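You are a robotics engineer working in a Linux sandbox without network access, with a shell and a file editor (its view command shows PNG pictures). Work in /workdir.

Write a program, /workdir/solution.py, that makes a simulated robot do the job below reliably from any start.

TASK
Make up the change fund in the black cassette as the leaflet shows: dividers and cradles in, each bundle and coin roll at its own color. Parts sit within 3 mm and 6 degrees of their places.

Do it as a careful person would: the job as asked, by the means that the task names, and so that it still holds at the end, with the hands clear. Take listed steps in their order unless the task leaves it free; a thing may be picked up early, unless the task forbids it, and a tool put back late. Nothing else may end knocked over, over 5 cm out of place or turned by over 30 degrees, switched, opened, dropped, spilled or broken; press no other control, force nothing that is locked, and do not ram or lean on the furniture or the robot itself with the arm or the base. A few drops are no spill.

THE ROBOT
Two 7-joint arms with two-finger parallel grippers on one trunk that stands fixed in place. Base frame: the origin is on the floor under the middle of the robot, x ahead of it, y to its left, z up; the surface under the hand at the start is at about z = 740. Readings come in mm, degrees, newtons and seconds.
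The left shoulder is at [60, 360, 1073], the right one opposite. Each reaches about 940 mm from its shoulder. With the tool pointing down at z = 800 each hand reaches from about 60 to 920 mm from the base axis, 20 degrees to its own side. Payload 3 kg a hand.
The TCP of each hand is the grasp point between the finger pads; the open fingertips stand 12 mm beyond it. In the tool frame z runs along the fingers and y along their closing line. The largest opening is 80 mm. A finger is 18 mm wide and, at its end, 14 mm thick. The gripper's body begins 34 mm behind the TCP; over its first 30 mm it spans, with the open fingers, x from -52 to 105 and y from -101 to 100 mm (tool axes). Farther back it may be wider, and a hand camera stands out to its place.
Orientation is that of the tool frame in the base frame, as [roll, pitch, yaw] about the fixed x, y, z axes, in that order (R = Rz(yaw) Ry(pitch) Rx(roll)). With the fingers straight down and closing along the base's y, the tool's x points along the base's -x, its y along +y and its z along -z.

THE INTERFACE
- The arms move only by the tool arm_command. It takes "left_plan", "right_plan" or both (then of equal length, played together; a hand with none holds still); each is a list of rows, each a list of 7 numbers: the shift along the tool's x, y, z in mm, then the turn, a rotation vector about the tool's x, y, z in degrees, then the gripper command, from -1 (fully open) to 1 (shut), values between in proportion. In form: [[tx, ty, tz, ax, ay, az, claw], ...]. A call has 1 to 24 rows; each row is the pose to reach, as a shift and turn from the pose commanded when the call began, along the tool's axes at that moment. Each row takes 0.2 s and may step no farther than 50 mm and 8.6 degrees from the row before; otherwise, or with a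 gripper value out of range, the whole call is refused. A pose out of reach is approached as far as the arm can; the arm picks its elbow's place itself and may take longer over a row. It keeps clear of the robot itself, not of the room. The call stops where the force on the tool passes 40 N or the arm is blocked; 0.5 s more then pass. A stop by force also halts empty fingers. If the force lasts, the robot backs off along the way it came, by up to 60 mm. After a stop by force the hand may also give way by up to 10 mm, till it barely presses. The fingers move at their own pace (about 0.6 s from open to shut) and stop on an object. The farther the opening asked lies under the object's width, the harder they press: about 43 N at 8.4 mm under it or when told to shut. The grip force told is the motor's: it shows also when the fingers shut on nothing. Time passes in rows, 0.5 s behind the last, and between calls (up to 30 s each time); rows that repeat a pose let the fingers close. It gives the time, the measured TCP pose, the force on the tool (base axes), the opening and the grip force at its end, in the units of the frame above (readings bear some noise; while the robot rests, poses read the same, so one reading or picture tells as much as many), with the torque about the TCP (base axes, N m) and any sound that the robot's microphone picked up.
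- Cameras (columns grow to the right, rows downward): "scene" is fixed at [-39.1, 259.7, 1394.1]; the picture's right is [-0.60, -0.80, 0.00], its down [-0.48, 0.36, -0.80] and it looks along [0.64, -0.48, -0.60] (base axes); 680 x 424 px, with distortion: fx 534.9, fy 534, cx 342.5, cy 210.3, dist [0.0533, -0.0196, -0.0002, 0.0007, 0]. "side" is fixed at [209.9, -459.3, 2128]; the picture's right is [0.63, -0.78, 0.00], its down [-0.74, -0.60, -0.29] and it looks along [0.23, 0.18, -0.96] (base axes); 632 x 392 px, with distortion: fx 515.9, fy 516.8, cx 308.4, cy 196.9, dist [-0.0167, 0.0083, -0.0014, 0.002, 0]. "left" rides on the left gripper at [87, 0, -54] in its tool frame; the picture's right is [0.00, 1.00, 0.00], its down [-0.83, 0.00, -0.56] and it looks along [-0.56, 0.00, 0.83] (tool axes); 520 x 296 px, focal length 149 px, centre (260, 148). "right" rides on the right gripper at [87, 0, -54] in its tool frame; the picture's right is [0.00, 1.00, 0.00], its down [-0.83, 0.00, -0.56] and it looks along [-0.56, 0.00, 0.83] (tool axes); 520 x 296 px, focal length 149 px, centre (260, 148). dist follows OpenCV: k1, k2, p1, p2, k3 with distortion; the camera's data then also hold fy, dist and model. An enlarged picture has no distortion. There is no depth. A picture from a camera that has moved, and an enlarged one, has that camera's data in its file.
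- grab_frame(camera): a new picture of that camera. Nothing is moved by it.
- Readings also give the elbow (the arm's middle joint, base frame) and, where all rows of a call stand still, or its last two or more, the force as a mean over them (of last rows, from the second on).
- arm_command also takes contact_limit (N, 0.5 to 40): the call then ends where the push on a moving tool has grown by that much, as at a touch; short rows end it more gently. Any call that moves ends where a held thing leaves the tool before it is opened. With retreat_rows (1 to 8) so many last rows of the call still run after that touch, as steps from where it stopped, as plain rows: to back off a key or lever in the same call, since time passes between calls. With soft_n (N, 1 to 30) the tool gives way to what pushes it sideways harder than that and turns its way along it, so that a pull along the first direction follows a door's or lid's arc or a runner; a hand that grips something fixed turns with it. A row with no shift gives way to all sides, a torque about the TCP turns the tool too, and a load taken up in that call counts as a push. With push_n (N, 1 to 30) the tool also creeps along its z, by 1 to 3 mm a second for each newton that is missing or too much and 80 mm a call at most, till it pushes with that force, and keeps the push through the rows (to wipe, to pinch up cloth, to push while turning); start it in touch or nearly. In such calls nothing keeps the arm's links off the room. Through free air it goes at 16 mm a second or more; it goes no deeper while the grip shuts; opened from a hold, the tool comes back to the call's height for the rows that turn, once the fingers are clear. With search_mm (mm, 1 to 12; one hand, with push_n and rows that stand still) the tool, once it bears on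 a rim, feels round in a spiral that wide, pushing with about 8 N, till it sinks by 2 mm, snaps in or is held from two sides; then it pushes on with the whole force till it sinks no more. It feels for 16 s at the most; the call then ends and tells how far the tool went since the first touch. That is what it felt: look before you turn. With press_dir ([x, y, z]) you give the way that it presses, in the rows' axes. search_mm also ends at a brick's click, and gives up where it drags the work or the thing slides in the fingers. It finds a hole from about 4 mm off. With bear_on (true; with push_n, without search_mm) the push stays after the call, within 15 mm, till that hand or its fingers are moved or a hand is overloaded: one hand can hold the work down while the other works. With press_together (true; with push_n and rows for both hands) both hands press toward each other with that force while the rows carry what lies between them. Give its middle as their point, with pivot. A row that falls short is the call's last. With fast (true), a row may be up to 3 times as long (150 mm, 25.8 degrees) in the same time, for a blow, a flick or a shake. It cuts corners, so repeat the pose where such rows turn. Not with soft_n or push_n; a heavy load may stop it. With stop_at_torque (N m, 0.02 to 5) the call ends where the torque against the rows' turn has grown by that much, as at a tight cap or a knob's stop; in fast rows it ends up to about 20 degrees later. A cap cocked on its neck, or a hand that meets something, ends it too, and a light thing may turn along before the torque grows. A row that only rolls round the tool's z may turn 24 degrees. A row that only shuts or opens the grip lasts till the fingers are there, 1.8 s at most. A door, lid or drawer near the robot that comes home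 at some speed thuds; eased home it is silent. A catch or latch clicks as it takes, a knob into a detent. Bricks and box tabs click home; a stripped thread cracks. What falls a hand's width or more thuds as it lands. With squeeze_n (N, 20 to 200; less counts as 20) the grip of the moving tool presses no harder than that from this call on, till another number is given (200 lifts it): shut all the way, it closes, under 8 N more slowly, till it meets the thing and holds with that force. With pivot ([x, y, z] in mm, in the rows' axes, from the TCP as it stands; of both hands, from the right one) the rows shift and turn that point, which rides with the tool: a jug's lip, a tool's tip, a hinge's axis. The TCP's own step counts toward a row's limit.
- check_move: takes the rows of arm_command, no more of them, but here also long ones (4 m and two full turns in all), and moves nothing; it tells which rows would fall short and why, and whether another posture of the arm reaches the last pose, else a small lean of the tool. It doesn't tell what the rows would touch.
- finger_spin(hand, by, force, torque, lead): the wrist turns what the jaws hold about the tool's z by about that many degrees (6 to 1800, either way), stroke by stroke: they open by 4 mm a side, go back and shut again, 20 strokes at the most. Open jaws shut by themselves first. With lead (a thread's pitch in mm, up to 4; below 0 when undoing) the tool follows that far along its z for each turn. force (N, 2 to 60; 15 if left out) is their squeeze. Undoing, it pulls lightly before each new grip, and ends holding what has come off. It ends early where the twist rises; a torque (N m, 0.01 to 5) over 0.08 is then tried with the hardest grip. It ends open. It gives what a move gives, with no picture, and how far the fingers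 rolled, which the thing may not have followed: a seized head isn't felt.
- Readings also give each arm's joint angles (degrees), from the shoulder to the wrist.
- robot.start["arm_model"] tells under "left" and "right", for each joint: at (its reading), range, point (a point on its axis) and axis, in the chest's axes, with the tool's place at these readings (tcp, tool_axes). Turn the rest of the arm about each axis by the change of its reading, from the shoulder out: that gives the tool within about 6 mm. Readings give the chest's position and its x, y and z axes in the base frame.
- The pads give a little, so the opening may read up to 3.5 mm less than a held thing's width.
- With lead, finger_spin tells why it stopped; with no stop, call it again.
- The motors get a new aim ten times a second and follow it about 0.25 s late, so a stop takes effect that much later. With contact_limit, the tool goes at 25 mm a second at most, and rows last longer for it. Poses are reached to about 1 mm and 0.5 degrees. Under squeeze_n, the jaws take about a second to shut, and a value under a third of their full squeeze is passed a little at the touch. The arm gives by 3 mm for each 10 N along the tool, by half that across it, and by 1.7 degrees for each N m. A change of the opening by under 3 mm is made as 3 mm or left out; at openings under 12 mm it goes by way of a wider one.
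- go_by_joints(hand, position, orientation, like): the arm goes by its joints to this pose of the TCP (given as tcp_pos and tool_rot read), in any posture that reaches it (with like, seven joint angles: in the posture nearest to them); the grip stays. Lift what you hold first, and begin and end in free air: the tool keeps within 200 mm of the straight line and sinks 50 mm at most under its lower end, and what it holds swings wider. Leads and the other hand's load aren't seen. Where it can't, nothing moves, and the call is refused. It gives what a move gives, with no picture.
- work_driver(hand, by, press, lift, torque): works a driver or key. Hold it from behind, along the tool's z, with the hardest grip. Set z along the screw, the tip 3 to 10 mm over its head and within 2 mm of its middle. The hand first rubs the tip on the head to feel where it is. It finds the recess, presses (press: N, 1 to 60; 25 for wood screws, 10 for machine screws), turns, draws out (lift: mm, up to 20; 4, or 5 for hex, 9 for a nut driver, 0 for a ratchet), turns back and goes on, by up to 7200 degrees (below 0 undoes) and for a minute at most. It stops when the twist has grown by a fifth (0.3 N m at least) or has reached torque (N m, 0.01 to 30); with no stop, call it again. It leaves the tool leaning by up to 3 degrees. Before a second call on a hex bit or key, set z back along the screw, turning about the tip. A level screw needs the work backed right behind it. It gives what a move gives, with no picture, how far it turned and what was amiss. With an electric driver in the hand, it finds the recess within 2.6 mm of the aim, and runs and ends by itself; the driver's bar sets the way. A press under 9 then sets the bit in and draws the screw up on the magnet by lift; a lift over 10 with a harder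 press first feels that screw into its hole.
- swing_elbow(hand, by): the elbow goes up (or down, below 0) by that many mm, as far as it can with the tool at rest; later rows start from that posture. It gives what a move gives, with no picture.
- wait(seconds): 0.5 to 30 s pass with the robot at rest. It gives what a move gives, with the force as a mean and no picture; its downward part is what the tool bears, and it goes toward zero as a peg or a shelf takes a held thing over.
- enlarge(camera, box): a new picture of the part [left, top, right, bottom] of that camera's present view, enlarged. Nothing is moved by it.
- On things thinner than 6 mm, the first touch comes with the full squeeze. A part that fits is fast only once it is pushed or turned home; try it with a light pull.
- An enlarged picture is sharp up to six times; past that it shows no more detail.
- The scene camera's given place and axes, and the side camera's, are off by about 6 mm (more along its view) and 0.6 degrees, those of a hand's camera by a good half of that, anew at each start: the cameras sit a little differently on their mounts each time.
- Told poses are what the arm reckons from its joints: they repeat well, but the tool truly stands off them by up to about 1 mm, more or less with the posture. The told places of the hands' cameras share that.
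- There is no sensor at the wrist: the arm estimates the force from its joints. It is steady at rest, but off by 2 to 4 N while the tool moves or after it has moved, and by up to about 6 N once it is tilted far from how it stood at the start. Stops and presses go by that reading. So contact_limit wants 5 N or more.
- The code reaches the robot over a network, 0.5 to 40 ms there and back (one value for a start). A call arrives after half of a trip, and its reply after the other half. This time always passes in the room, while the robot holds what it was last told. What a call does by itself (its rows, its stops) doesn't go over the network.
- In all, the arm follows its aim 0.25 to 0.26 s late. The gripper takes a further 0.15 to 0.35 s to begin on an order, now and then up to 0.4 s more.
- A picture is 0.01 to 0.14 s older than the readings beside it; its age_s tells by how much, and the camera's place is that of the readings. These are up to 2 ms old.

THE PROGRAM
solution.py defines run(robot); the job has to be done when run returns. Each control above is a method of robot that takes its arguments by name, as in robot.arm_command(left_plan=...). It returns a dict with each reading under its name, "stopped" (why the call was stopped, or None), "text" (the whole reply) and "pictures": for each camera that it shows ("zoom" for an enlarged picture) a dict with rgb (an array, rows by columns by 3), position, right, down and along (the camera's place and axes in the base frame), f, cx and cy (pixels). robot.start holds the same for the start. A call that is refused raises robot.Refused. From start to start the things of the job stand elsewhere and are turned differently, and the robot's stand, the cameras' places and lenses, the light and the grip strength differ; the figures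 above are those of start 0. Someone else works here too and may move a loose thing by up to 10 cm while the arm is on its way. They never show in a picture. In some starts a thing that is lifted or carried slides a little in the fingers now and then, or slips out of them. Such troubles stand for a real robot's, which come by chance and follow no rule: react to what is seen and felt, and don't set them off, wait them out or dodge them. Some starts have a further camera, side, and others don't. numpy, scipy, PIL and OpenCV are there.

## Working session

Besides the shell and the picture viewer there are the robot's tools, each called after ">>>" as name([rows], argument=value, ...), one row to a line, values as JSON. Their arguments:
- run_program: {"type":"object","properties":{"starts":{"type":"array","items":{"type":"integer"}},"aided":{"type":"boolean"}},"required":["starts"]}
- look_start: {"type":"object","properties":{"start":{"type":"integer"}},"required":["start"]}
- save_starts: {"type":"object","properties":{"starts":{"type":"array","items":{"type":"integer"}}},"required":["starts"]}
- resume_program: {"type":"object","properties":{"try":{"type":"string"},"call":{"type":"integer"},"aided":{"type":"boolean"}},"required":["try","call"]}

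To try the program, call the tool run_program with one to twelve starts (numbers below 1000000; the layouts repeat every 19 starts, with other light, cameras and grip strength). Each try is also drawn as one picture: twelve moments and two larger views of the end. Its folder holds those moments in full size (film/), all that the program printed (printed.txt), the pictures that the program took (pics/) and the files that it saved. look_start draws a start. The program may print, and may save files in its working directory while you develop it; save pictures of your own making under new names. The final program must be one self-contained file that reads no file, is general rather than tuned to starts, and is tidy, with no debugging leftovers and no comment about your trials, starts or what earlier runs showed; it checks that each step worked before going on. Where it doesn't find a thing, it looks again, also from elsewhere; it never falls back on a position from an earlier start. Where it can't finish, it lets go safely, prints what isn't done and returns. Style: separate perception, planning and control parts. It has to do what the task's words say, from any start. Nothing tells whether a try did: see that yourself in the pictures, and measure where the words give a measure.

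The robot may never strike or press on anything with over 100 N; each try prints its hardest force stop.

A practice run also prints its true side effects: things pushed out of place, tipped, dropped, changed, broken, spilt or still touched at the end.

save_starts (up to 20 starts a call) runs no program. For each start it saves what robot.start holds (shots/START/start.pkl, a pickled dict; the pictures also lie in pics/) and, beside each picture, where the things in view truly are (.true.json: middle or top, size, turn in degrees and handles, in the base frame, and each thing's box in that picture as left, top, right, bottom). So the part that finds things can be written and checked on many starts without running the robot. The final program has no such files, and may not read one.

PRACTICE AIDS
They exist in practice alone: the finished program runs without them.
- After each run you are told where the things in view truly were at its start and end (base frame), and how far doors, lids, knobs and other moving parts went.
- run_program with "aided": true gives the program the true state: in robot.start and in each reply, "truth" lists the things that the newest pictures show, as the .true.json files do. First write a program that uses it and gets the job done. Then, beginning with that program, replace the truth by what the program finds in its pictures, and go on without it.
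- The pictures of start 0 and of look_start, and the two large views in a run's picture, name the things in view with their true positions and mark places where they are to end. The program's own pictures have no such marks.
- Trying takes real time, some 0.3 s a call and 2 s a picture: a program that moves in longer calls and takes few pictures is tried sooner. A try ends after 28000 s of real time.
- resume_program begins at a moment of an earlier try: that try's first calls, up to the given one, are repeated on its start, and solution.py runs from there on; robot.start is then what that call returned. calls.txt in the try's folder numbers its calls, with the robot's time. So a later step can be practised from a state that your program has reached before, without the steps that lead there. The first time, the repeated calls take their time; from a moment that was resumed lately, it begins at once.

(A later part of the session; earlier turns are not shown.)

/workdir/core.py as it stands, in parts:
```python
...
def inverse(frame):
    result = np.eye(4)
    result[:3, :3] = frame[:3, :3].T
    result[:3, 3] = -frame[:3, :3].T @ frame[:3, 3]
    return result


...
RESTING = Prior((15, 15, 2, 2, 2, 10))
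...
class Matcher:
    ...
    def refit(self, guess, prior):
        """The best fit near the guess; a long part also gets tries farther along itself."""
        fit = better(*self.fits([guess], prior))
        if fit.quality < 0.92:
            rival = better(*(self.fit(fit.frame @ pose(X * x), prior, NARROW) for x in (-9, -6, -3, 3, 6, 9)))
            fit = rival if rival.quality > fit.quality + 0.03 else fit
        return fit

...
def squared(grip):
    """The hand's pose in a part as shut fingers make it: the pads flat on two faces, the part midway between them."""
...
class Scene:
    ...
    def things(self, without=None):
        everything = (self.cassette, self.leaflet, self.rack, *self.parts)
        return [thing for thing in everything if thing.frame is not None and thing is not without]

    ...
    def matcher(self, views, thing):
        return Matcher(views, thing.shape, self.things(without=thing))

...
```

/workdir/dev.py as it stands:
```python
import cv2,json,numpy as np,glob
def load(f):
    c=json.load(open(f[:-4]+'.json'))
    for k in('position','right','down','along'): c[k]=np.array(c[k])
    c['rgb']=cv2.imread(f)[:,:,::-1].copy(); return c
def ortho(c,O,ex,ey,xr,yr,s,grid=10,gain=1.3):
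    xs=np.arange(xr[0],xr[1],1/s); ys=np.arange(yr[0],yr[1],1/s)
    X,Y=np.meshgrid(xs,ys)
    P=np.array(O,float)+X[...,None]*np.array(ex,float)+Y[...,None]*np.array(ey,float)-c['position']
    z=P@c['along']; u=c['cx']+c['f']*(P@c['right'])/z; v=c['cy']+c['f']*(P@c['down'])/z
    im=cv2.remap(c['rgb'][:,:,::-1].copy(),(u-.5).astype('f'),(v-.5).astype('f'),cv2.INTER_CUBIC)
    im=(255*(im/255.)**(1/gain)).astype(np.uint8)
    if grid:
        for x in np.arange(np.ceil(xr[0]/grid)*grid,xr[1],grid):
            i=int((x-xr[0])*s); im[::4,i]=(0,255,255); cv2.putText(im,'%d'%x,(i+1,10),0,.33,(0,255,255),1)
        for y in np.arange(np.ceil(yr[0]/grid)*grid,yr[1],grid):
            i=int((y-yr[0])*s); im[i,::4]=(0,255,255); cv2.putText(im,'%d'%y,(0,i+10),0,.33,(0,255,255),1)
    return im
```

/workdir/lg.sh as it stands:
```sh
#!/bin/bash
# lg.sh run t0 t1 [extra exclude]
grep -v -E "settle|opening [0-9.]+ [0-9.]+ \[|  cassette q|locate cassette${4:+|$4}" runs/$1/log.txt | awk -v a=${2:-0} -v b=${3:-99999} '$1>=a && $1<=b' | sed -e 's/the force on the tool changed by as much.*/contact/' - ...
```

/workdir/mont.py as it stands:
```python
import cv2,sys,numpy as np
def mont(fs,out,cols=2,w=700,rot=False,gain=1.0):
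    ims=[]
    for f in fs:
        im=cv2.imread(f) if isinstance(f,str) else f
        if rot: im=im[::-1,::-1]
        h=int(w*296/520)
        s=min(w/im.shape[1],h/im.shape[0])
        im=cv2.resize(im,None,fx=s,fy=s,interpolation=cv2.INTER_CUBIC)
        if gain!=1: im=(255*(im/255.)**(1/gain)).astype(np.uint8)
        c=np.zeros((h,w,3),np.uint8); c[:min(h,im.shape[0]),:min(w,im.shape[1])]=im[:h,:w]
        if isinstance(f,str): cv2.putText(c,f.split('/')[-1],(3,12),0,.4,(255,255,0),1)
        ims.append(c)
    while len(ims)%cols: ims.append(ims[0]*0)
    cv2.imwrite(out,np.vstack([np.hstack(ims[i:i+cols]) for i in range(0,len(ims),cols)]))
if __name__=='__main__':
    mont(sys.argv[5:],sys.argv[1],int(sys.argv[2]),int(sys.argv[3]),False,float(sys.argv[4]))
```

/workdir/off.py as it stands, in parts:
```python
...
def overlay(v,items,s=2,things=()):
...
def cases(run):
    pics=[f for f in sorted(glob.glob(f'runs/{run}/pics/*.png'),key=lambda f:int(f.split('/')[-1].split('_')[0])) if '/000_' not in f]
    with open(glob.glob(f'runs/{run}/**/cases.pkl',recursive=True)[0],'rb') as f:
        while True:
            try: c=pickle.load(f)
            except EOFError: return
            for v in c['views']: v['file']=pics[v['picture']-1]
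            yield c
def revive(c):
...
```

```bash
cd /workdir; W=135 ./lg.sh 013_start15 900 99999 "FINAL|result" | head -60; echo; W=135 ./lg.sh 013_start3 0 99999 "FINAL|result|None" | head -120
```

```text
 902.0 in hand q=0.72 s=0.72 c=1.00 [775.2 -110.4 852.6 -0.1 0. 0.2] [0.07 0.29 -1.24 0.04 0.61 -0.12]
 902.0 slid q=0.73 s=0.73 c=0.99 [772.7 -111. 850.9 -0. 6.7 -0.2] [-2.06 0.1 -6.55 0.04 7.3 0.3 ]
 902.0 SETBACK it cannot be put in as it is held
 902.0 set down [490. -120. 796.]
 908.8 stop: row 9 (left hand): contact
 928.3 explored blue bundle q=0.96 s=0.96 c=1.00 [559.1 -78.1 745.4 -90.1 -0. 179.8]
 928.3 pick left [64. -8.6 -0. ] [-0. 1. -0.] cost 0.3 opening 78.0
 942.3 track blue bundle q=0.99 s=0.99 c=1.00 [-1. -0.4 1.1 0. -0.5 -0.1]
 947.9 in hand q=0.99 s=0.99 c=1.00 [558.3 -77.6 770.9 -90. 0.1 179.8] [-0.71 0.12 0.47 0.01 0.33 -0.08]
 947.9 handover [480. 0. 930. 20.39 -62.68 155.21] [0. 0. 30.01] [0.12 -0. -0.99]
 952.2 in hand q=0.93 s=0.93 c=1.00 [480.5 0.3 930.9 -43.4 -16.7 174.6] [-0.27 -0.16 -0.08 0.02 -0.25 -0.03]
 971.4 in hand q=0.83 s=0.83 c=1.00 [775.2 -111.4 851.8 0.2 0.5 179.8] [0.03 -0.46 -0.14 -0.02 -0.46 -0.03]
 977.2 sunk [0.84 0.09 0.6 0.01 -0.29 0.23]
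 980.9 track blue bundle q=0.95 s=0.95 c=1.00 [-0.9 0.1 0.1 0.1 0.3 -0.1]
 980.9 == red bundle
 980.9 pick right [-64. 0. 29.] [0. 0. -1.] cost 1.5 opening 22.8
 988.9 track red bundle q=0.95 s=0.95 c=1.00 [0.7 0.3 1. 0.2 -0.4 -0. ]
 998.8 in hand q=0.55 s=0.55 c=1.00 [775.3 -139.8 861.6 -0.1 -0. -0. ] [0.44 0.14 -0.31 -0.03 0.05 0.12]
 998.8 slid q=0.55 s=0.55 c=1.00 [775.3 -139.8 861.6 -0.1 -0. -0. ] [0.44 0.14 -0.31 -0.03 0.05 0.12]
1004.9 sunk [0.57 -0.24 0.66 -0.09 -0.02 -0.13]
1009.0 track red bundle q=0.96 s=0.96 c=1.00 [0.9 0.1 -0.5 0.2 0. 0.1]
1009.0 == yellow bundle
1009.0 pick right [-20. 0. 29.] [0. 0. -1.] cost 0.3 opening 26.8
1014.4 track yellow bundle q=1.00 s=1.00 c=1.00 [0.5 -0.2 1.2 -0.3 -0.2 0.2]
1023.8 in hand q=0.89 s=0.89 c=1.00 [776.7 -169.2 861.3 0.2 -0.2 0.3] [-0.62 -0.86 -0.33 -0.44 0.05 0.21]
1029.7 sunk [1.49 0.51 0.05 0.13 -0.41 0.2 ]
1033.5 track yellow bundle q=0.96 s=0.96 c=1.00 [-0.2 0.6 -0.2 -0.2 -0. 0.2]
1033.5 == purple bundle
1033.5 pick right [-45. 0. 29.] [0. 0. -1.] cost 0.9 opening 26.8
1040.3 track purple bundle q=0.93 s=0.93 c=1.00 [0.6 -0.1 0.9 -0.2 -0.6 0.2]
1050.2 in hand q=0.59 s=0.59 c=1.00 [774.5 -197.7 858.7 -0.1 2.9 0.4] [-0.02 -0.12 0.08 0.11 3.08 -0. ]
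1050.2 slid q=0.65 s=0.65 c=0.86 [773.8 -197.5 860.3 -0.2 -2.9 0.5] [3.74 -0.06 3.05 0.15 -2.72 -0.14]
1056.1 sunk [0.04 0.93 0.09 -0.06 -0.68 0.02]
1059.9 track purple bundle q=0.98 s=0.98 c=1.00 [2.9 -0.4 0.1 -0.5 0.1 -0.2]
1059.9 SETBACK it does not seem to sit right
1071.8 explored purple bundle q=0.90 s=0.90 c=1.00 [778.6 -196.6 781.5 -179.9 -0.1 -0.1]
1071.8 pick right [0. 0. 29.] [0. 0. -1.] cost 0.0 opening 14.8
1083.0 track purple bundle q=0.96 s=0.96 c=1.00 [0.3 -0.2 -0.1 -0. 0. -0. ]
1090.3 in hand q=0.98 s=0.98 c=1.00 [775.7 -198.3 860.5 -0.3 0.4 0. ] [0.54 -0.25 0.27 0.11 0.29 -0.14]
1096.1 sunk [0.37 -0. -0.06 -0.04 0.02 -0.05]
1099.8 track purple bundle q=0.94 s=0.94 c=1.00 [0.5 -0.1 0.4 0.2 -0.1 -0.1]
1111.6 track divider q=0.34 s=0.73 c=0.27 [-2.5 -1.6 1.7 -3.3 -1.2 -0.1]
1111.6 track divider q=0.66 s=0.89 c=0.54 [-0.9 -0.1 1. 0.8 1.1 -0. ]
1111.6 track divider q=0.31 s=0.82 c=0.18 [-0.4 -0.1 -0.4 -0. 0.6 -0.1]
1111.6 track orange cradle q=0.76 s=0.76 c=0.96 [-0. -0.3 0. -0.6 -0.2 -0. ]
1111.6 track green cradle q=0.77 s=0.77 c=0.91 [0.4 -0.2 0.7 0. -0.1 0. ]
1111.6 track blue cradle q=0.90 s=0.90 c=1.00 [-0. -0.2 0.2 0. -0.3 0. ]
1111.6 track red cradle q=0.70 s=0.70 c=0.95 [-0. -0.3 0.5 0.5 -0.1 -0. ]
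1111.6 track blue bundle q=0.87 s=0.87 c=1.00 [-0.4 -0.1 0.7 -0.1 -0.2 0. ]
1111.6 track red bundle q=0.89 s=0.89 c=1.00 [-1.7 0.3 1.4 -0. -0.1 0.2]
1111.6 track yellow bundle q=0.88 s=0.88 c=1.00 [-1.3 0.1 1. 0.1 0.5 0.1]
1111.6 track purple bundle q=0.95 s=0.95 c=1.00 [-0.4 0.1 0.2 0.2 -0.1 -0. ]

 22.5 calibrated [624.33 -129.72 739.68 0.04 0.07 -0.09] [-1.42 -0.07 -3.3 0.04 0.06 0.1 ]
 22.5 leaflet q=0.44 s=0.44 c=1.00 [812. -225.5 740.1 -0.3 32. 3.8]
 27.7 survey blue bundle q=0.81 s=0.81 c=1.00 [614.8 242.4 778. -0.9 0.1 26.3]
 27.7 survey red bundle q=0.98 s=0.98 c=0.97 [581.4 311.7 777.5 0.2 0.2 26.4]
 27.7 survey yellow bundle q=1.00 s=1.00 c=1.00 [631.7 209. 778. 0. -0. 26.2]
 27.7 survey purple bundle q=0.94 s=0.94 c=0.99 [598.4 277.4 777.6 -0.1 0.1 26.4]
 27.7 survey divider q=0.80 s=0.80 c=0.93 [666.1 141.6 767.3 0.1 -0.2 26.5]
 27.7 survey divider q=0.75 s=0.75 c=1.00 [647.7 175.3 767. 0. 0. 26.4]
 27.7 survey divider q=0.73 s=0.73 c=0.91 [682.2 107. 767.1 0. 0. 26.5]
 54.8 calibrated [625.04 -129.65 739.7 -0. 0.02 0.06] [3.66 -0.07 1.14 0.11 0.13 -0.28]
 54.8 leaflet q=0.48 s=0.48 c=1.00 [832.9 -216.6 737.1 -0.2 32.6 4. ]
 60.1 survey orange cradle q=0.84 s=0.84 c=1.00 [420.8 -423.4 752.8 0.1 0.1 -83.5]
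 60.1 survey green cradle q=0.86 s=0.86 c=1.00 [502. -566.7 752.9 0. -0.2 56.2]
 60.1 survey blue cradle q=0.87 s=0.87 c=1.00 [426.4 -189.8 753.1 0.2 -0.1 0.5]
 60.1 survey red cradle q=0.90 s=0.90 c=1.00 [592.2 -392.1 753.4 -0. -0.4 7.1]
 60.1 survey orange roll q=0.93 s=0.93 c=1.00 [711.4 -425.2 757.4 0. -0.1 6.4]
 60.1 survey blue roll q=0.93 s=0.93 c=0.97 [717. -475.4 755.9 0. -0.1 7.9]
 60.1 survey red roll q=0.98 s=0.98 c=1.00 [705.7 -373.8 754.8 -0. -0. 6.3]
 60.1 survey green roll q=0.90 s=0.90 c=0.94 [951.7 -336.5 754.3 -0. -0.1 8.2]
 60.1 == divider
 60.1 pick left [0. 0. 21.] [0. 0. -1.] cost 0.0 opening 24.0
 73.0 track divider q=0.78 s=0.78 c=1.00 [-0.5 -0.5 -0.1 0.3 -0. -0.3]
 81.7 in hand q=0.96 s=0.96 c=1.00 [625.4 -54.5 834.6 0.1 0.5 -0.2] [0.09 0.21 -0.63 -0.06 0.47 0.09]
 86.7 sunk [0.42 -0.44 0.88 -0.09 0.05 -0.1 ]
 90.6 track divider q=0.92 s=0.92 c=1.00 [0.2 -0.1 -0.5 0.1 -0.2 0. ]
 90.6 == divider
 90.6 pick left [0. 0. 19.29] [0. 0. -1.] cost 2.0 opening 33.1
 95.3 track divider q=0.80 s=0.80 c=1.00 [0.9 -0.5 0.2 0.3 0.2 -0.1]
 104.3 in hand q=0.65 s=0.65 c=1.00 [618.8 -26.1 834.5 0.7 0.9 0.2] [6.12 0.59 2.23 0.23 0.52 -0.34]
 104.3 slid q=0.72 s=0.72 c=1.00 [626.8 -26. 838. 0.8 -2.3 0.1] [-0.83 0.77 -1.4 0.06 -2.58 -0.26]
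 105.8 stop: fell short miss [-0.88 -0.84 -8.48 0.54 -0.26 0.44] F [-2.8 2.7 16.2] op 12.6
 106.7 stop: fell short miss [0.54 0.68 10.63 0.01 0.4 -0.2 ] F [0.2 -0.6 -11.6] op 11.8
 106.7 SETBACK the left arm was stopped as it rose
 106.7 set down [430. -60. 779.97]
 111.3 stop: row 1 (left hand): the force on the tool passed its limit at 72 N (the readings are from after the stop); the commanded po
 112.5 stop: row 3 (left hand): contact
 118.0 stop: fell short miss [-11.7 3.4 9.4 1.1 0.21 1.3 ] F [-0.9 -0.8 -0.2] op 27.3
 118.0 SETBACK the left arm was stopped on its way
 131.1 explored divider q=0.86 s=0.86 c=1.00 [367.2 -41.8 789.9 -0.2 -19.6 -51.3]
 131.1 pick left [0. 0. 21.] [0. 0. -1.] cost 0.0 opening 28.0
 144.7 track divider q=0.89 s=0.89 c=1.00 [-0.7 0.5 0.2 0.2 0.1 -0.1]
 155.2 in hand q=0.90 s=0.90 c=1.00 [624.8 -25.9 836.1 -0. -1.2 -0.2] [0.14 0.49 -1.81 0.11 -1.35 0.09]
 160.2 stop: row 16 (left hand): contact
 160.2 sunk [0.68 0.03 3.15 -0.06 -0.42 -0.09]
 163.5 track divider q=0.88 s=0.88 c=1.00 [0.7 -0.6 -0.5 -0.2 -1.7 0. ]
 163.5 SETBACK it does not seem to sit right
 176.8 track divider q=0.01 s=0.06 c=0.00 [1.2 -4.8 -0.4 -4.3 -0.3 -4. ]
 176.8 explored divider q=0.63 s=0.63 c=0.86 [627. -34.8 768.2 157.5 0. -0.1]
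 176.8 explored divider q=0.34 s=0.34 c=1.00 [611. -189.9 777.4 134.4 3.6 -175.1]
 176.8 pick left [64. 0. -16.29] [0. -0. 1.] cost 4.0 opening 45.37
 187.9 track divider q=0.62 s=0.65 c=0.75 [-2.5 -0.6 -1.2 -2.4 0. 0. ]
 198.7 SETBACK the fingers missed it
 211.7 explored divider q=0.74 s=0.74 c=0.84 [622.4 -33.8 772.5 -155.7 0.5 -179.8]
 211.7 pick left [64. 0. -21.] [0. -0. 1.] cost 0.0 opening 18.0
 226.8 track divider q=0.66 s=0.66 c=1.00 [9.6 -0.4 -1.9 1. 1. -0.4]
 226.8 SETBACK it is not where it was seen
 239.9 explored divider q=0.70 s=0.70 c=0.84 [624.5 -33.4 773.3 -155.7 -0.3 179.9]
 239.9 pick left [64. 0. -21.] [0. -0. 1.] cost 0.0 opening 16.0
 254.7 track divider q=0.97 s=0.97 c=1.00 [1.5 0.2 -3.4 4.4 0.6 -0.3]
 256.7 stop: row 2 (left hand): contact
 258.4 SETBACK the fingers missed it
 271.5 explored divider q=0.60 s=0.60 c=0.88 [619.6 -32.3 768.1 163.3 -0.1 -0. ]
 271.5 pick left [64. 0. -16.29] [0. -0. 1.] cost 4.0 opening 44.37
 280.1 track divider q=0.52 s=0.57 c=0.72 [11.6 -1. -2.4 -3.6 -0.7 -0.3]
 280.1 SETBACK it is not where it was seen
 293.1 explored divider q=0.62 s=0.62 c=0.86 [624.8 -34.4 771.9 -154.5 1.1 -179.5]
 293.1 pick right [-64. -0. -21.] [-0. -0. 1.] cost 0.0 opening 16.0
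 309.1 track divider q=0.81 s=0.81 c=1.00 [5.7 0.3 -1.9 1.7 -0.8 0.3]
 309.1 pick right [-64. -0. -22.01] [0.12 -0. 0.99] cost 1.05 opening 18.0
 313.6 track divider q=1.00 s=1.00 c=1.00 [-5.7 1.4 -1.1 3.8 0.7 -0. ]
 313.6 pick left [-64. 0. -21.] [0. -0. 1.] cost 0.3 opening 15.0
 329.4 track divider q=0.81 s=0.81 c=1.00 [0.7 -0.1 -0.3 1.5 0.3 -0.2]
 335.7 in hand q=0.46 s=0.46 c=1.00 [635.4 -32.6 835.2 -161.5 3.7 -178.9] [9.1 -0.35 -1.39 -0.02 2.81 0.08]
 335.7 slid q=0.66 s=0.66 c=1.00 [646.1 -37.4 822.1 -160.4 20.1 -173.1] [9.01 0.09 -5.05 0.01 20.23 0.05]
 335.7 handover [480. 0. 930. 71.53 46.73 -60.12] [0. 0. 21.] [0. 0. -1.]
 350.2 in hand q=0.26 s=0.52 c=0.30 [480.4 -2.6 929.7 60.9 67. -31. ] [-1.12 -0.25 1.77 -0.02 1.52 0.01]
 350.2 slid q=0.69 s=0.69 c=1.00 [481.6 11.7 925.4 80. 69.8 -10.6] [-2.88 0.01 -5.16 -0.03 -6.44 -0.01]
 380.3 in hand q=0.38 s=0.38 c=0.93 [625.8 -25.1 839. 0.4 -2.2 0.1] [-0.76 0.25 -4.35 -0.07 -2.4 -0.18]
 380.3 slid q=0.71 s=0.71 c=0.98 [640.2 -25.4 838. 0.2 10. -0.2] [-19.57 0.03 -2.93 0.06 9.81 0.18]
 383.2 stop: row 4 (right hand): contact
 383.2 sunk [-1.08 0.96 35.44 0.27 -0.35 -0.01]
 385.9 in hand q=0.72 s=0.72 c=1.00 [627.3 -26.1 831.5 -0.2 -0.1 -0.2] [-0.92 -0.21 3.33 0.15 -0.04 0.33]
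 385.9 slid q=0.72 s=0.72 c=1.00 [626.5 -26.2 838.3 -0.2 -2.6 -0.2] [-0.52 -0.24 -2.76 0.14 -2.54 0.41]
 391.5 stop: row 15 (right hand): contact
 391.5 sunk [-0.75 0.11 9.27 -0.14 -0.45 -0.04]
 394.5 in hand q=0.76 s=0.76 c=1.00 [625.8 -25.3 832.1 0. 0.6 0.2] [0.3 0.26 2.01 -0.01 0.12 0.28]
 394.5 slid q=0.76 s=0.76 c=1.00 [625.8 -25.3 832.1 0. 0.6 0.2] [0.3 0.26 2.01 -0.01 0.12 0.28]
 397.6 stop: row 6 (right hand): contact
 397.6 sunk [-1.96 0.31 28.86 -0.04 0.34 -0.04]
 400.4 in hand q=0.66 s=0.66 c=1.00 [627.1 -26.5 839.3 0.1 -2.2 0. ] [0.43 -0.05 -2.93 -0.19 -2.59 0.31]
 400.4 slid q=0.70 s=0.70 c=1.00 [629.1 -27.2 832.6 -0.1 -2.7 -0.4] [-0.61 -0.52 4.07 0.12 -3.09 0.72]
 408.0 stop: row 17 (right hand): contact
 408.0 sunk [0.15 -0.34 2.58 0.05 0.15 -0.26]
 411.4 track divider q=0.70 s=0.70 c=1.00 [0. 0.8 0.3 0.3 -0.2 0.5]
 411.4 == divider
 411.4 pick left [0. 0. 21.] [0. 0. -1.] cost 0.0 opening 28.0
 421.1 track divider q=0.05 s=0.27 c=0.00 [-1.1 -0.2 -0. 1.3 0.8 -0.7]
 421.1 SETBACK it is not where it was seen
 434.9 track yellow bundle q=0.03 s=0.13 c=0.04 [-1.1 -0.3 -0.3 -1. 1.3 0.2]
 434.9 explored divider q=0.52 s=0.52 c=0.88 [601.5 7. 806. -165.2 -0.5 180. ]
 441.8 survey divider q=0.15 s=0.32 c=0.26 [593.7 474.7 767. -0.1 0. -0.1]
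 445.4 survey divider q=0.06 s=0.28 c=0.00 [648.2 175. 767. 0. -0. 26.4]
 450.1 survey divider q=0.39 s=0.49 c=0.61 [469.1 550.4 767.8 0.1 -0.2 -0.5]
 455.0 survey divider q=0.60 s=0.62 c=0.78 [427.8 34.1 768.6 0.4 0. -39.1]
 460.0 survey divider q=0.03 s=0.15 c=0.00 [682.7 106. 767.3 0. -0. 26.4]
 464.8 survey divider q=0.04 s=0.20 c=0.00 [665.3 141.2 767. -0. -0. 26.4]
 464.8 pick left [0. 0. 21.] [0. 0. -1.] cost 0.0 opening 28.0
 469.2 track divider q=0.51 s=0.51 c=0.84 [1.1 -1.5 0.3 -2.6 0.4 -0.7]
 469.2 SETBACK it is not where it was seen
 481.3 explored divider q=0.79 s=0.79 c=0.86 [453. 13.7 764.8 -179.9 0.1 140.3]
 481.3 pick left [64. 0. -21.] [0. -0. 1.] cost 0.0 opening 28.0
 497.1 track divider q=0.57 s=0.57 c=1.00 [-0.5 0. 0.3 -0. -0.1 0. ]
 502.9 in hand q=0.57 s=0.57 c=1.00 [451.9 14.2 825.4 179.9 0.5 140.4] [-0.08 0.45 0.07 0.02 0.17 0.09]
 502.9 slid q=0.57 s=0.57 c=1.00 [451.9 14.2 825.4 179.9 0.5 140.4] [-0.08 0.45 0.07 0.02 0.17 0.09]
 502.9 handover [480. 0. 930. 67.35 -61.63 27.17] [0. 0. 21.] [-0. 0. -1.]
 515.1 in hand q=0.58 s=0.58 c=1.00 [479.5 0.5 929.8 90. -60.1 -25.2] [0.58 0.43 -0.05 0.01 -0.17 0.05]
 515.1 slid q=0.58 s=0.58 c=1.00 [479.5 0.5 929.8 90. -60.1 -25.2] [0.58 0.43 -0.05 0.01 -0.17 0.05]
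 551.2 in hand q=0.68 s=0.68 c=1.00 [625. -83.2 830.2 -0. -0.2 -180. ] [0.09 -0.07 -0.5 -0.03 0.19 -0.12]
 551.2 slid q=0.70 s=0.70 c=1.00 [626.5 -83.1 837. -0.1 5.5 180. ] [0.74 -0.03 -7.24 -0.08 -5.58 -0.07]
 555.5 stop: row 7 (right hand): contact
```

```bash
cd /workdir; awk '$1>=557 && $1<=566' runs/013_start15/log.txt | cut -c1-170; cat src_v1/*planning* | sed -n 1,10p >/dev/null; ls src_v1; sed -n 1,8p runs/013_start15/calls.txt | cut -c1-200
```

```text
 557.7   track blue roll q=0.85 s=0.85 c=1.00 [-0.4 -1.1  0.4 -0.1  1.  -1.2]
 558.6     settle [ 0.12  0.28  1.   -0.09 -0.01  0.04] 0.3
 561.7     opening 0.0 24.8 [ 0.2 -0.6  0.6]
 562.8     opening 37.7 37.8 [ 0.7 -0.5  0.5]
 563.7 SETBACK the fingers missed it
0_head.py
1_geometry.py
2_models.py
3_perception.py
4_planning.py
5_control.py
6_job.py
1 1.8 s arm_command
2 3.9 s arm_command
3 4.9 s wait
4 5.0 s grab_frame
5 7.5 s arm_command
6 8.5 s wait
7 8.6 s grab_frame
8 12.0 s arm_command
```

```bash
cd /workdir; cat > t3.py <<'E'
from off import *
C=list(cases('013_start3'))
ims=[]
for c in C:
    if 94<c['t']<135 or 420<c['t']<422:
        V,sc,p=revive(c)
        if c['tag']=='cassette': continue
        for v in V[:2 if c['tag']=='review' else 1]:
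            if c['tag']=='track' and len(V)>1: continue
            ims.append(overlay(v,[],1)); print(c['t'],c['tag'],v.file)
mont(ims,'v/a.png',3,660)
E
python3 t3.py
```

```text
95.3 track runs/013_start3/pics/068_left.png
104.3 hand runs/013_start3/pics/076_left.png
131.1 review runs/013_start3/pics/091_zoom.png
131.1 review runs/013_start3/pics/095_zoom.png
421.1 track runs/013_start3/pics/276_left.png
```

View /workdir/v/a.png

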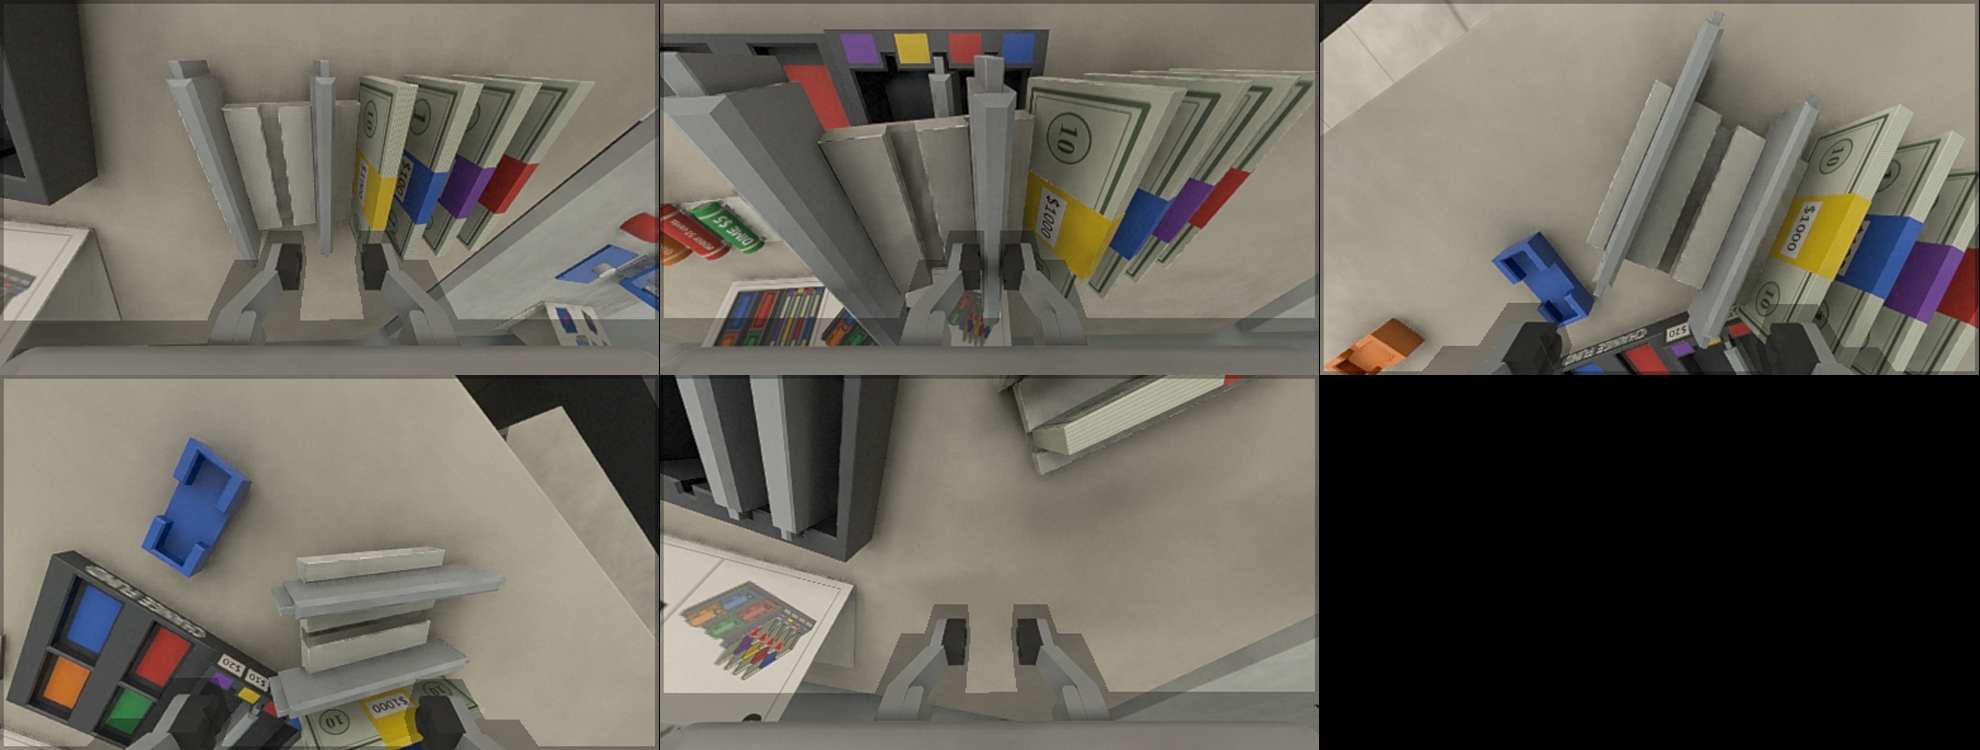

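```bash
cd /workdir; cat > t3.py <<'E'
from off import *
C=list(cases('013_start15'))
ims=[]
for c in C:
    t=round(c['t'],1)
    if (t in (557.7,237.0,242.6,281.3,458.2,851.7,465.8) and c['tag'] in('track','hand')) or (t==576.9 and c['tag']=='review'):
        V,sc,p=revive(c)
        for v in V[:2]:
            it=[(p.shape,v.tool@inverse(squared(c['extra'])))] if c['tag']=='hand' else [(p.shape,p.frame)] if t==465.8 else []
            ims.append(overlay(v,it,2)); print(t,c['tag'],v.file)
mont(ims,'v/a.png',3,660)
E
python3 t3.py
```

```text
237.0 hand runs/013_start15/pics/189_right.png
242.6 hand runs/013_start15/pics/196_right.png
281.3 hand runs/013_start15/pics/222_right.png
458.2 hand runs/013_start15/pics/347_right.png
465.8 track runs/013_start15/pics/353_right.png
557.7 track runs/013_start15/pics/415_right.png
576.9 review runs/013_start15/pics/424_zoom.png
576.9 review runs/013_start15/pics/427_zoom.png
851.7 hand runs/013_start15/pics/591_right.png
```

View /workdir/v/a.png

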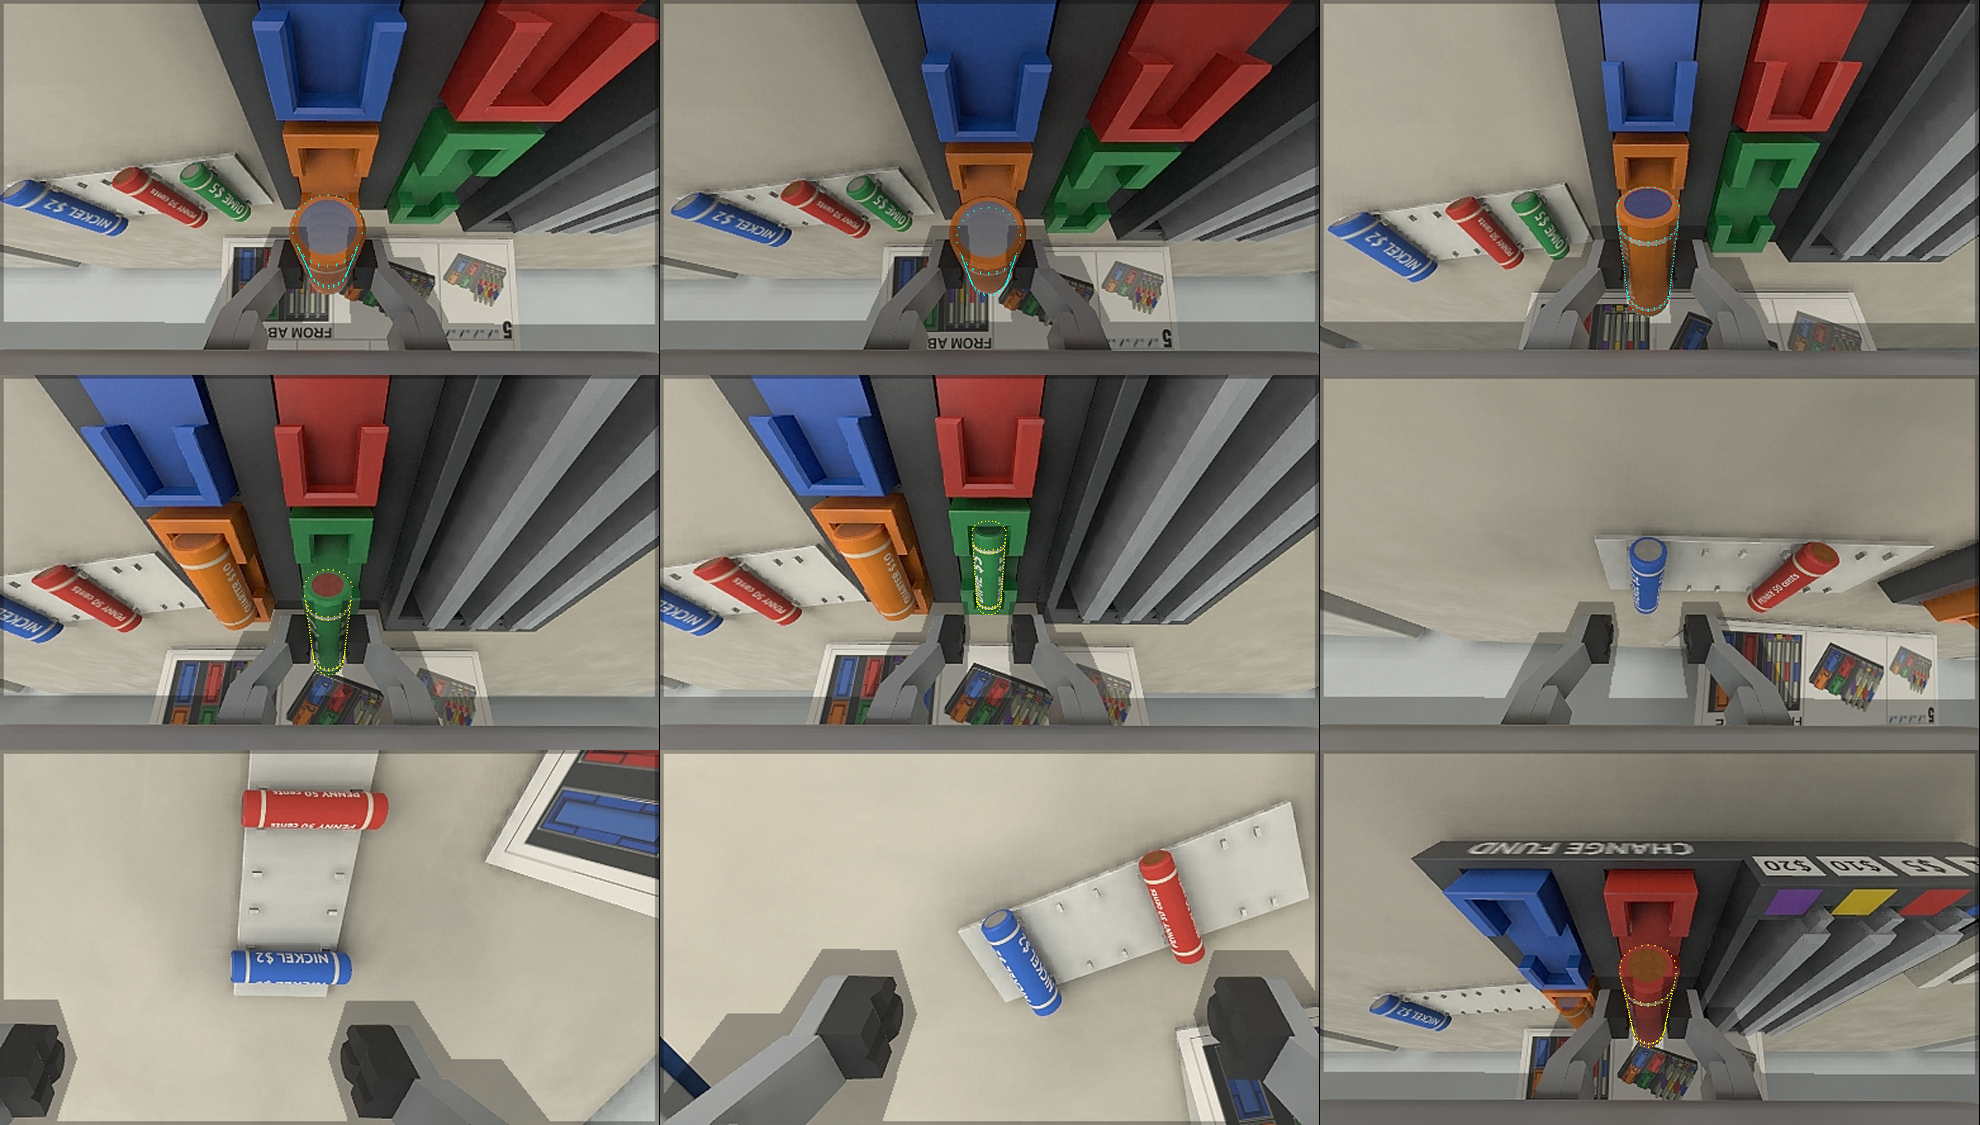

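```bash
cd /workdir; W=120 ./lg.sh 013_start0 100 1100 "FINAL|None|bundle|survey|slid|sunk|stop" | grep -E "==|track|explored|handover|SETB" | awk '{print}' | sed -n 1,75p
```

```text
 102.7 track divider q=0.91 s=0.91 c=1.00 [0.2 0.4 -0.7 0.1 -0.1 -0. ]
 102.7 == divider
 106.9 track divider q=0.86 s=0.86 c=1.00 [1.3 -0.6 0.1 -0.1 -0. -0.1]
 124.9 track divider q=0.95 s=0.95 c=1.00 [-0.3 -0. 0.3 -0.3 -0.3 0. ]
 124.9 == divider
 129.3 track divider q=0.48 s=0.48 c=1.00 [-7.2 0.5 -0.5 0.4 0. 0.9]
 129.3 SETBACK it is not where it was seen
 142.4 explored divider q=0.83 s=0.83 c=0.89 [546.4 38.5 765.8 179.7 0.1 179. ]
 159.0 track divider q=0.92 s=0.92 c=1.00 [1.1 -0.6 0.5 0.1 -0.2 -0.1]
 165.9 handover [480. 0. 930. 67.19 -61.58 27.43] [0. 0. 21.] [-0. 0. -1.]
 253.2 SETBACK it did not go in
 274.4 explored divider q=0.85 s=0.85 c=1.00 [428.9 -149.2 762.3 -179.7 0.1 60. ]
 289.2 track divider q=0.56 s=0.56 c=1.00 [2. 1.8 -0.6 0.2 -0.1 0.2]
 295.0 SETBACK it slipped out of the fingers
 313.1 explored divider q=0.87 s=0.87 c=1.00 [426.7 -149.4 762.2 179.7 0.2 -120. ]
 328.1 track divider q=0.50 s=0.50 c=1.00 [1.3 -0.9 -0.3 -0.5 0.3 0.2]
 328.1 SETBACK it is not where it was seen
 345.5 explored divider q=0.86 s=0.86 c=1.00 [426.8 -149.4 762.2 179.7 0.1 -120. ]
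 360.9 track divider q=0.50 s=0.50 c=1.00 [1.6 -0.1 -0.5 -0.7 0.4 0.1]
 360.9 SETBACK it is not where it was seen
 378.3 explored divider q=0.86 s=0.86 c=1.00 [426.6 -149.4 762.4 179.7 0.1 -120. ]
 393.3 track divider q=0.48 s=0.48 c=1.00 [1.5 -0.7 -0.2 -0.4 0.2 0.1]
 393.3 SETBACK it is not where it was seen
 410.8 explored divider q=0.86 s=0.86 c=1.00 [426.8 -149.3 762. 179.7 -0. -120. ]
 425.7 track divider q=0.49 s=0.49 c=1.00 [1.3 -0.4 -0.2 -0.7 0.4 0.2]
 425.7 SETBACK it is not where it was seen
 443.4 explored divider q=0.87 s=0.87 c=1.00 [426.6 -149.4 762.4 -179.6 -0.1 60. ]
 457.8 track divider q=0.49 s=0.49 c=1.00 [5.1 6.8 -1. -0.9 0.5 0.2]
 457.8 SETBACK it is not where it was seen
 474.8 explored divider q=0.86 s=0.86 c=1.00 [426.7 -149.3 762.6 179.6 -0.1 -120. ]
 490.5 track divider q=0.46 s=0.46 c=1.00 [1.4 -0.5 -0.3 -0.4 0.3 0.1]
 490.5 SETBACK it is not where it was seen
 508.0 explored divider q=0.88 s=0.88 c=1.00 [426.7 -149.3 762.4 179.7 0.1 -119.9]
 523.6 track divider q=0.46 s=0.46 c=1.00 [0.8 -1.6 -0.3 0.1 -0. 0.1]
 523.6 SETBACK it is not where it was seen
 523.6 == orange cradle
 532.6 track orange cradle q=0.53 s=0.56 c=0.76 [0.2 -0.7 -0.8 -0.1 -0.3 -1.2]
 532.6 SETBACK it is not where it was seen
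 545.3 explored orange cradle q=0.87 s=0.87 c=1.00 [396.5 -406.1 755.3 179.1 -0.2 -178.5]
 563.0 track orange cradle q=0.93 s=0.93 c=1.00 [0.9 -0.9 0.3 -0.1 0.1 0. ]
 569.5 handover [480. 0. 930. 46.9 -78.36 53.79] [-27. 0. 11.] [-0. 0. -1.]
 619.3 track orange cradle q=0.37 s=0.37 c=1.00 [-0.6 0.5 -2.6 0.5 -1.5 0.4]
 619.3 SETBACK it does not seem to sit right
 631.5 explored orange cradle q=0.87 s=0.87 c=0.99 [672.2 -323.9 765.3 -179.6 0.2 -0.2]
 643.2 track orange cradle q=0.92 s=0.92 c=1.00 [-0.9 -1. 0.3 -0.3 1.6 0.2]
 650.2 handover [480. 0. 930. -69.33 -69.28 -69.23] [-27. 0. 11.] [-0. 0. -1.]
 689.9 SETBACK it cannot be put in as it is held
 717.8 explored orange cradle q=0.88 s=0.88 c=1.00 [412.5 -128.6 758.8 -5. -5.9 15.7]
 726.6 track orange cradle q=0.87 s=0.87 c=1.00 [0.8 0. -0.1 -0.8 -0.4 -0. ]
 743.4 track orange cradle q=0.85 s=0.85 c=1.00 [-0.7 -1. -0.6 0.2 -0.3 -0.1]
 743.4 == green cradle
 748.1 track green cradle q=0.88 s=0.88 c=1.00 [0.8 -1.3 -0.3 -0.1 0.7 -0.1]
 766.0 track green cradle q=0.85 s=0.85 c=0.93 [0.4 0.4 -0.6 -0.1 -0.4 0. ]
 766.0 == blue cradle
 769.9 track blue cradle q=0.82 s=0.82 c=1.00 [1. -0.2 -1.6 0. 0.7 0.4]
 785.9 track blue cradle q=0.84 s=0.84 c=1.00 [-0.1 0.1 0. 0.3 -0.2 -0. ]
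 785.9 == red cradle
 790.4 track red cradle q=0.83 s=0.83 c=1.00 [1.6 -1.1 -1. -0.4 0.5 -0.4]
 807.6 track red cradle q=0.78 s=0.78 c=1.00 [-0.9 0.1 -0.4 0.2 -0.3 -0.1]
 807.6 == orange roll
 811.7 track orange roll q=0.78 s=0.78 c=1.00 [6.8 0.3 -0.9 -0.3 -0.4 1.3]
 814.3 track orange roll q=0.73 s=0.73 c=1.00 [-0.7 0.3 0.4 0.2 0.3 -0.4]
 838.1 track orange roll q=0.27 s=0.65 c=0.22 [0.4 -0.5 0.4 0. 1.4 1.2]
 838.1 SETBACK it does not seem to sit right
 850.3 explored orange roll q=0.33 s=0.42 c=0.60 [658.1 -318.1 799.9 112.8 -3.1 -177.4]
 857.5 SETBACK there is no room to take it
 857.5 == green roll
 865.4 track green roll q=0.77 s=0.77 c=0.89 [-1.9 -0.7 3.7 -0.1 1.8 -0.3]
 880.4 track green roll q=0.18 s=0.91 c=0.00 [0.7 0.8 -0.4 0. 0.5 -0.5]
 880.4 SETBACK it does not seem to sit right
 901.5 SETBACK there is no room to take it
 901.5 == blue roll
 908.1 track blue roll q=0.67 s=0.67 c=0.96 [1.8 -0.7 0. -0.2 1.4 0.8]
 924.0 track blue roll q=0.50 s=0.97 c=0.31 [-0.4 0.1 0.5 0.1 0.7 0.3]
 924.0 SETBACK it does not seem to sit right
```

```bash
cd /workdir; cat > t3.py <<'E'
from off import *
C=list(cases('013_start0'))
ims=[]
for c in C:
    t=round(c['t'],1)
    if (t in (129.3,159.0,289.2,532.6,563.0,643.2) and c['tag'] in('track',)):
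        V,sc,p=revive(c)
        f=sc.matcher(V,p).refit(p.frame,RESTING)
        for v in V[:1]:
            im=overlay(v,[(p.shape,f.frame)],3,sc.things(without=p)); im0=overlay(v,[],3)
            ims+= [np.hstack([i[60:700,500:1060] for i in (im0,im)])]; print(t,c['tag'],v.file)
mont(ims,'v/a.png',2,980)
E
python3 t3.py
```

```text
129.3 track runs/013_start0/pics/100_left.png
159.0 track runs/013_start0/pics/115_left.png
289.2 track runs/013_start0/pics/207_left.png
532.6 track runs/013_start0/pics/324_right.png
563.0 track runs/013_start0/pics/339_left.png
643.2 track runs/013_start0/pics/385_right.png
```

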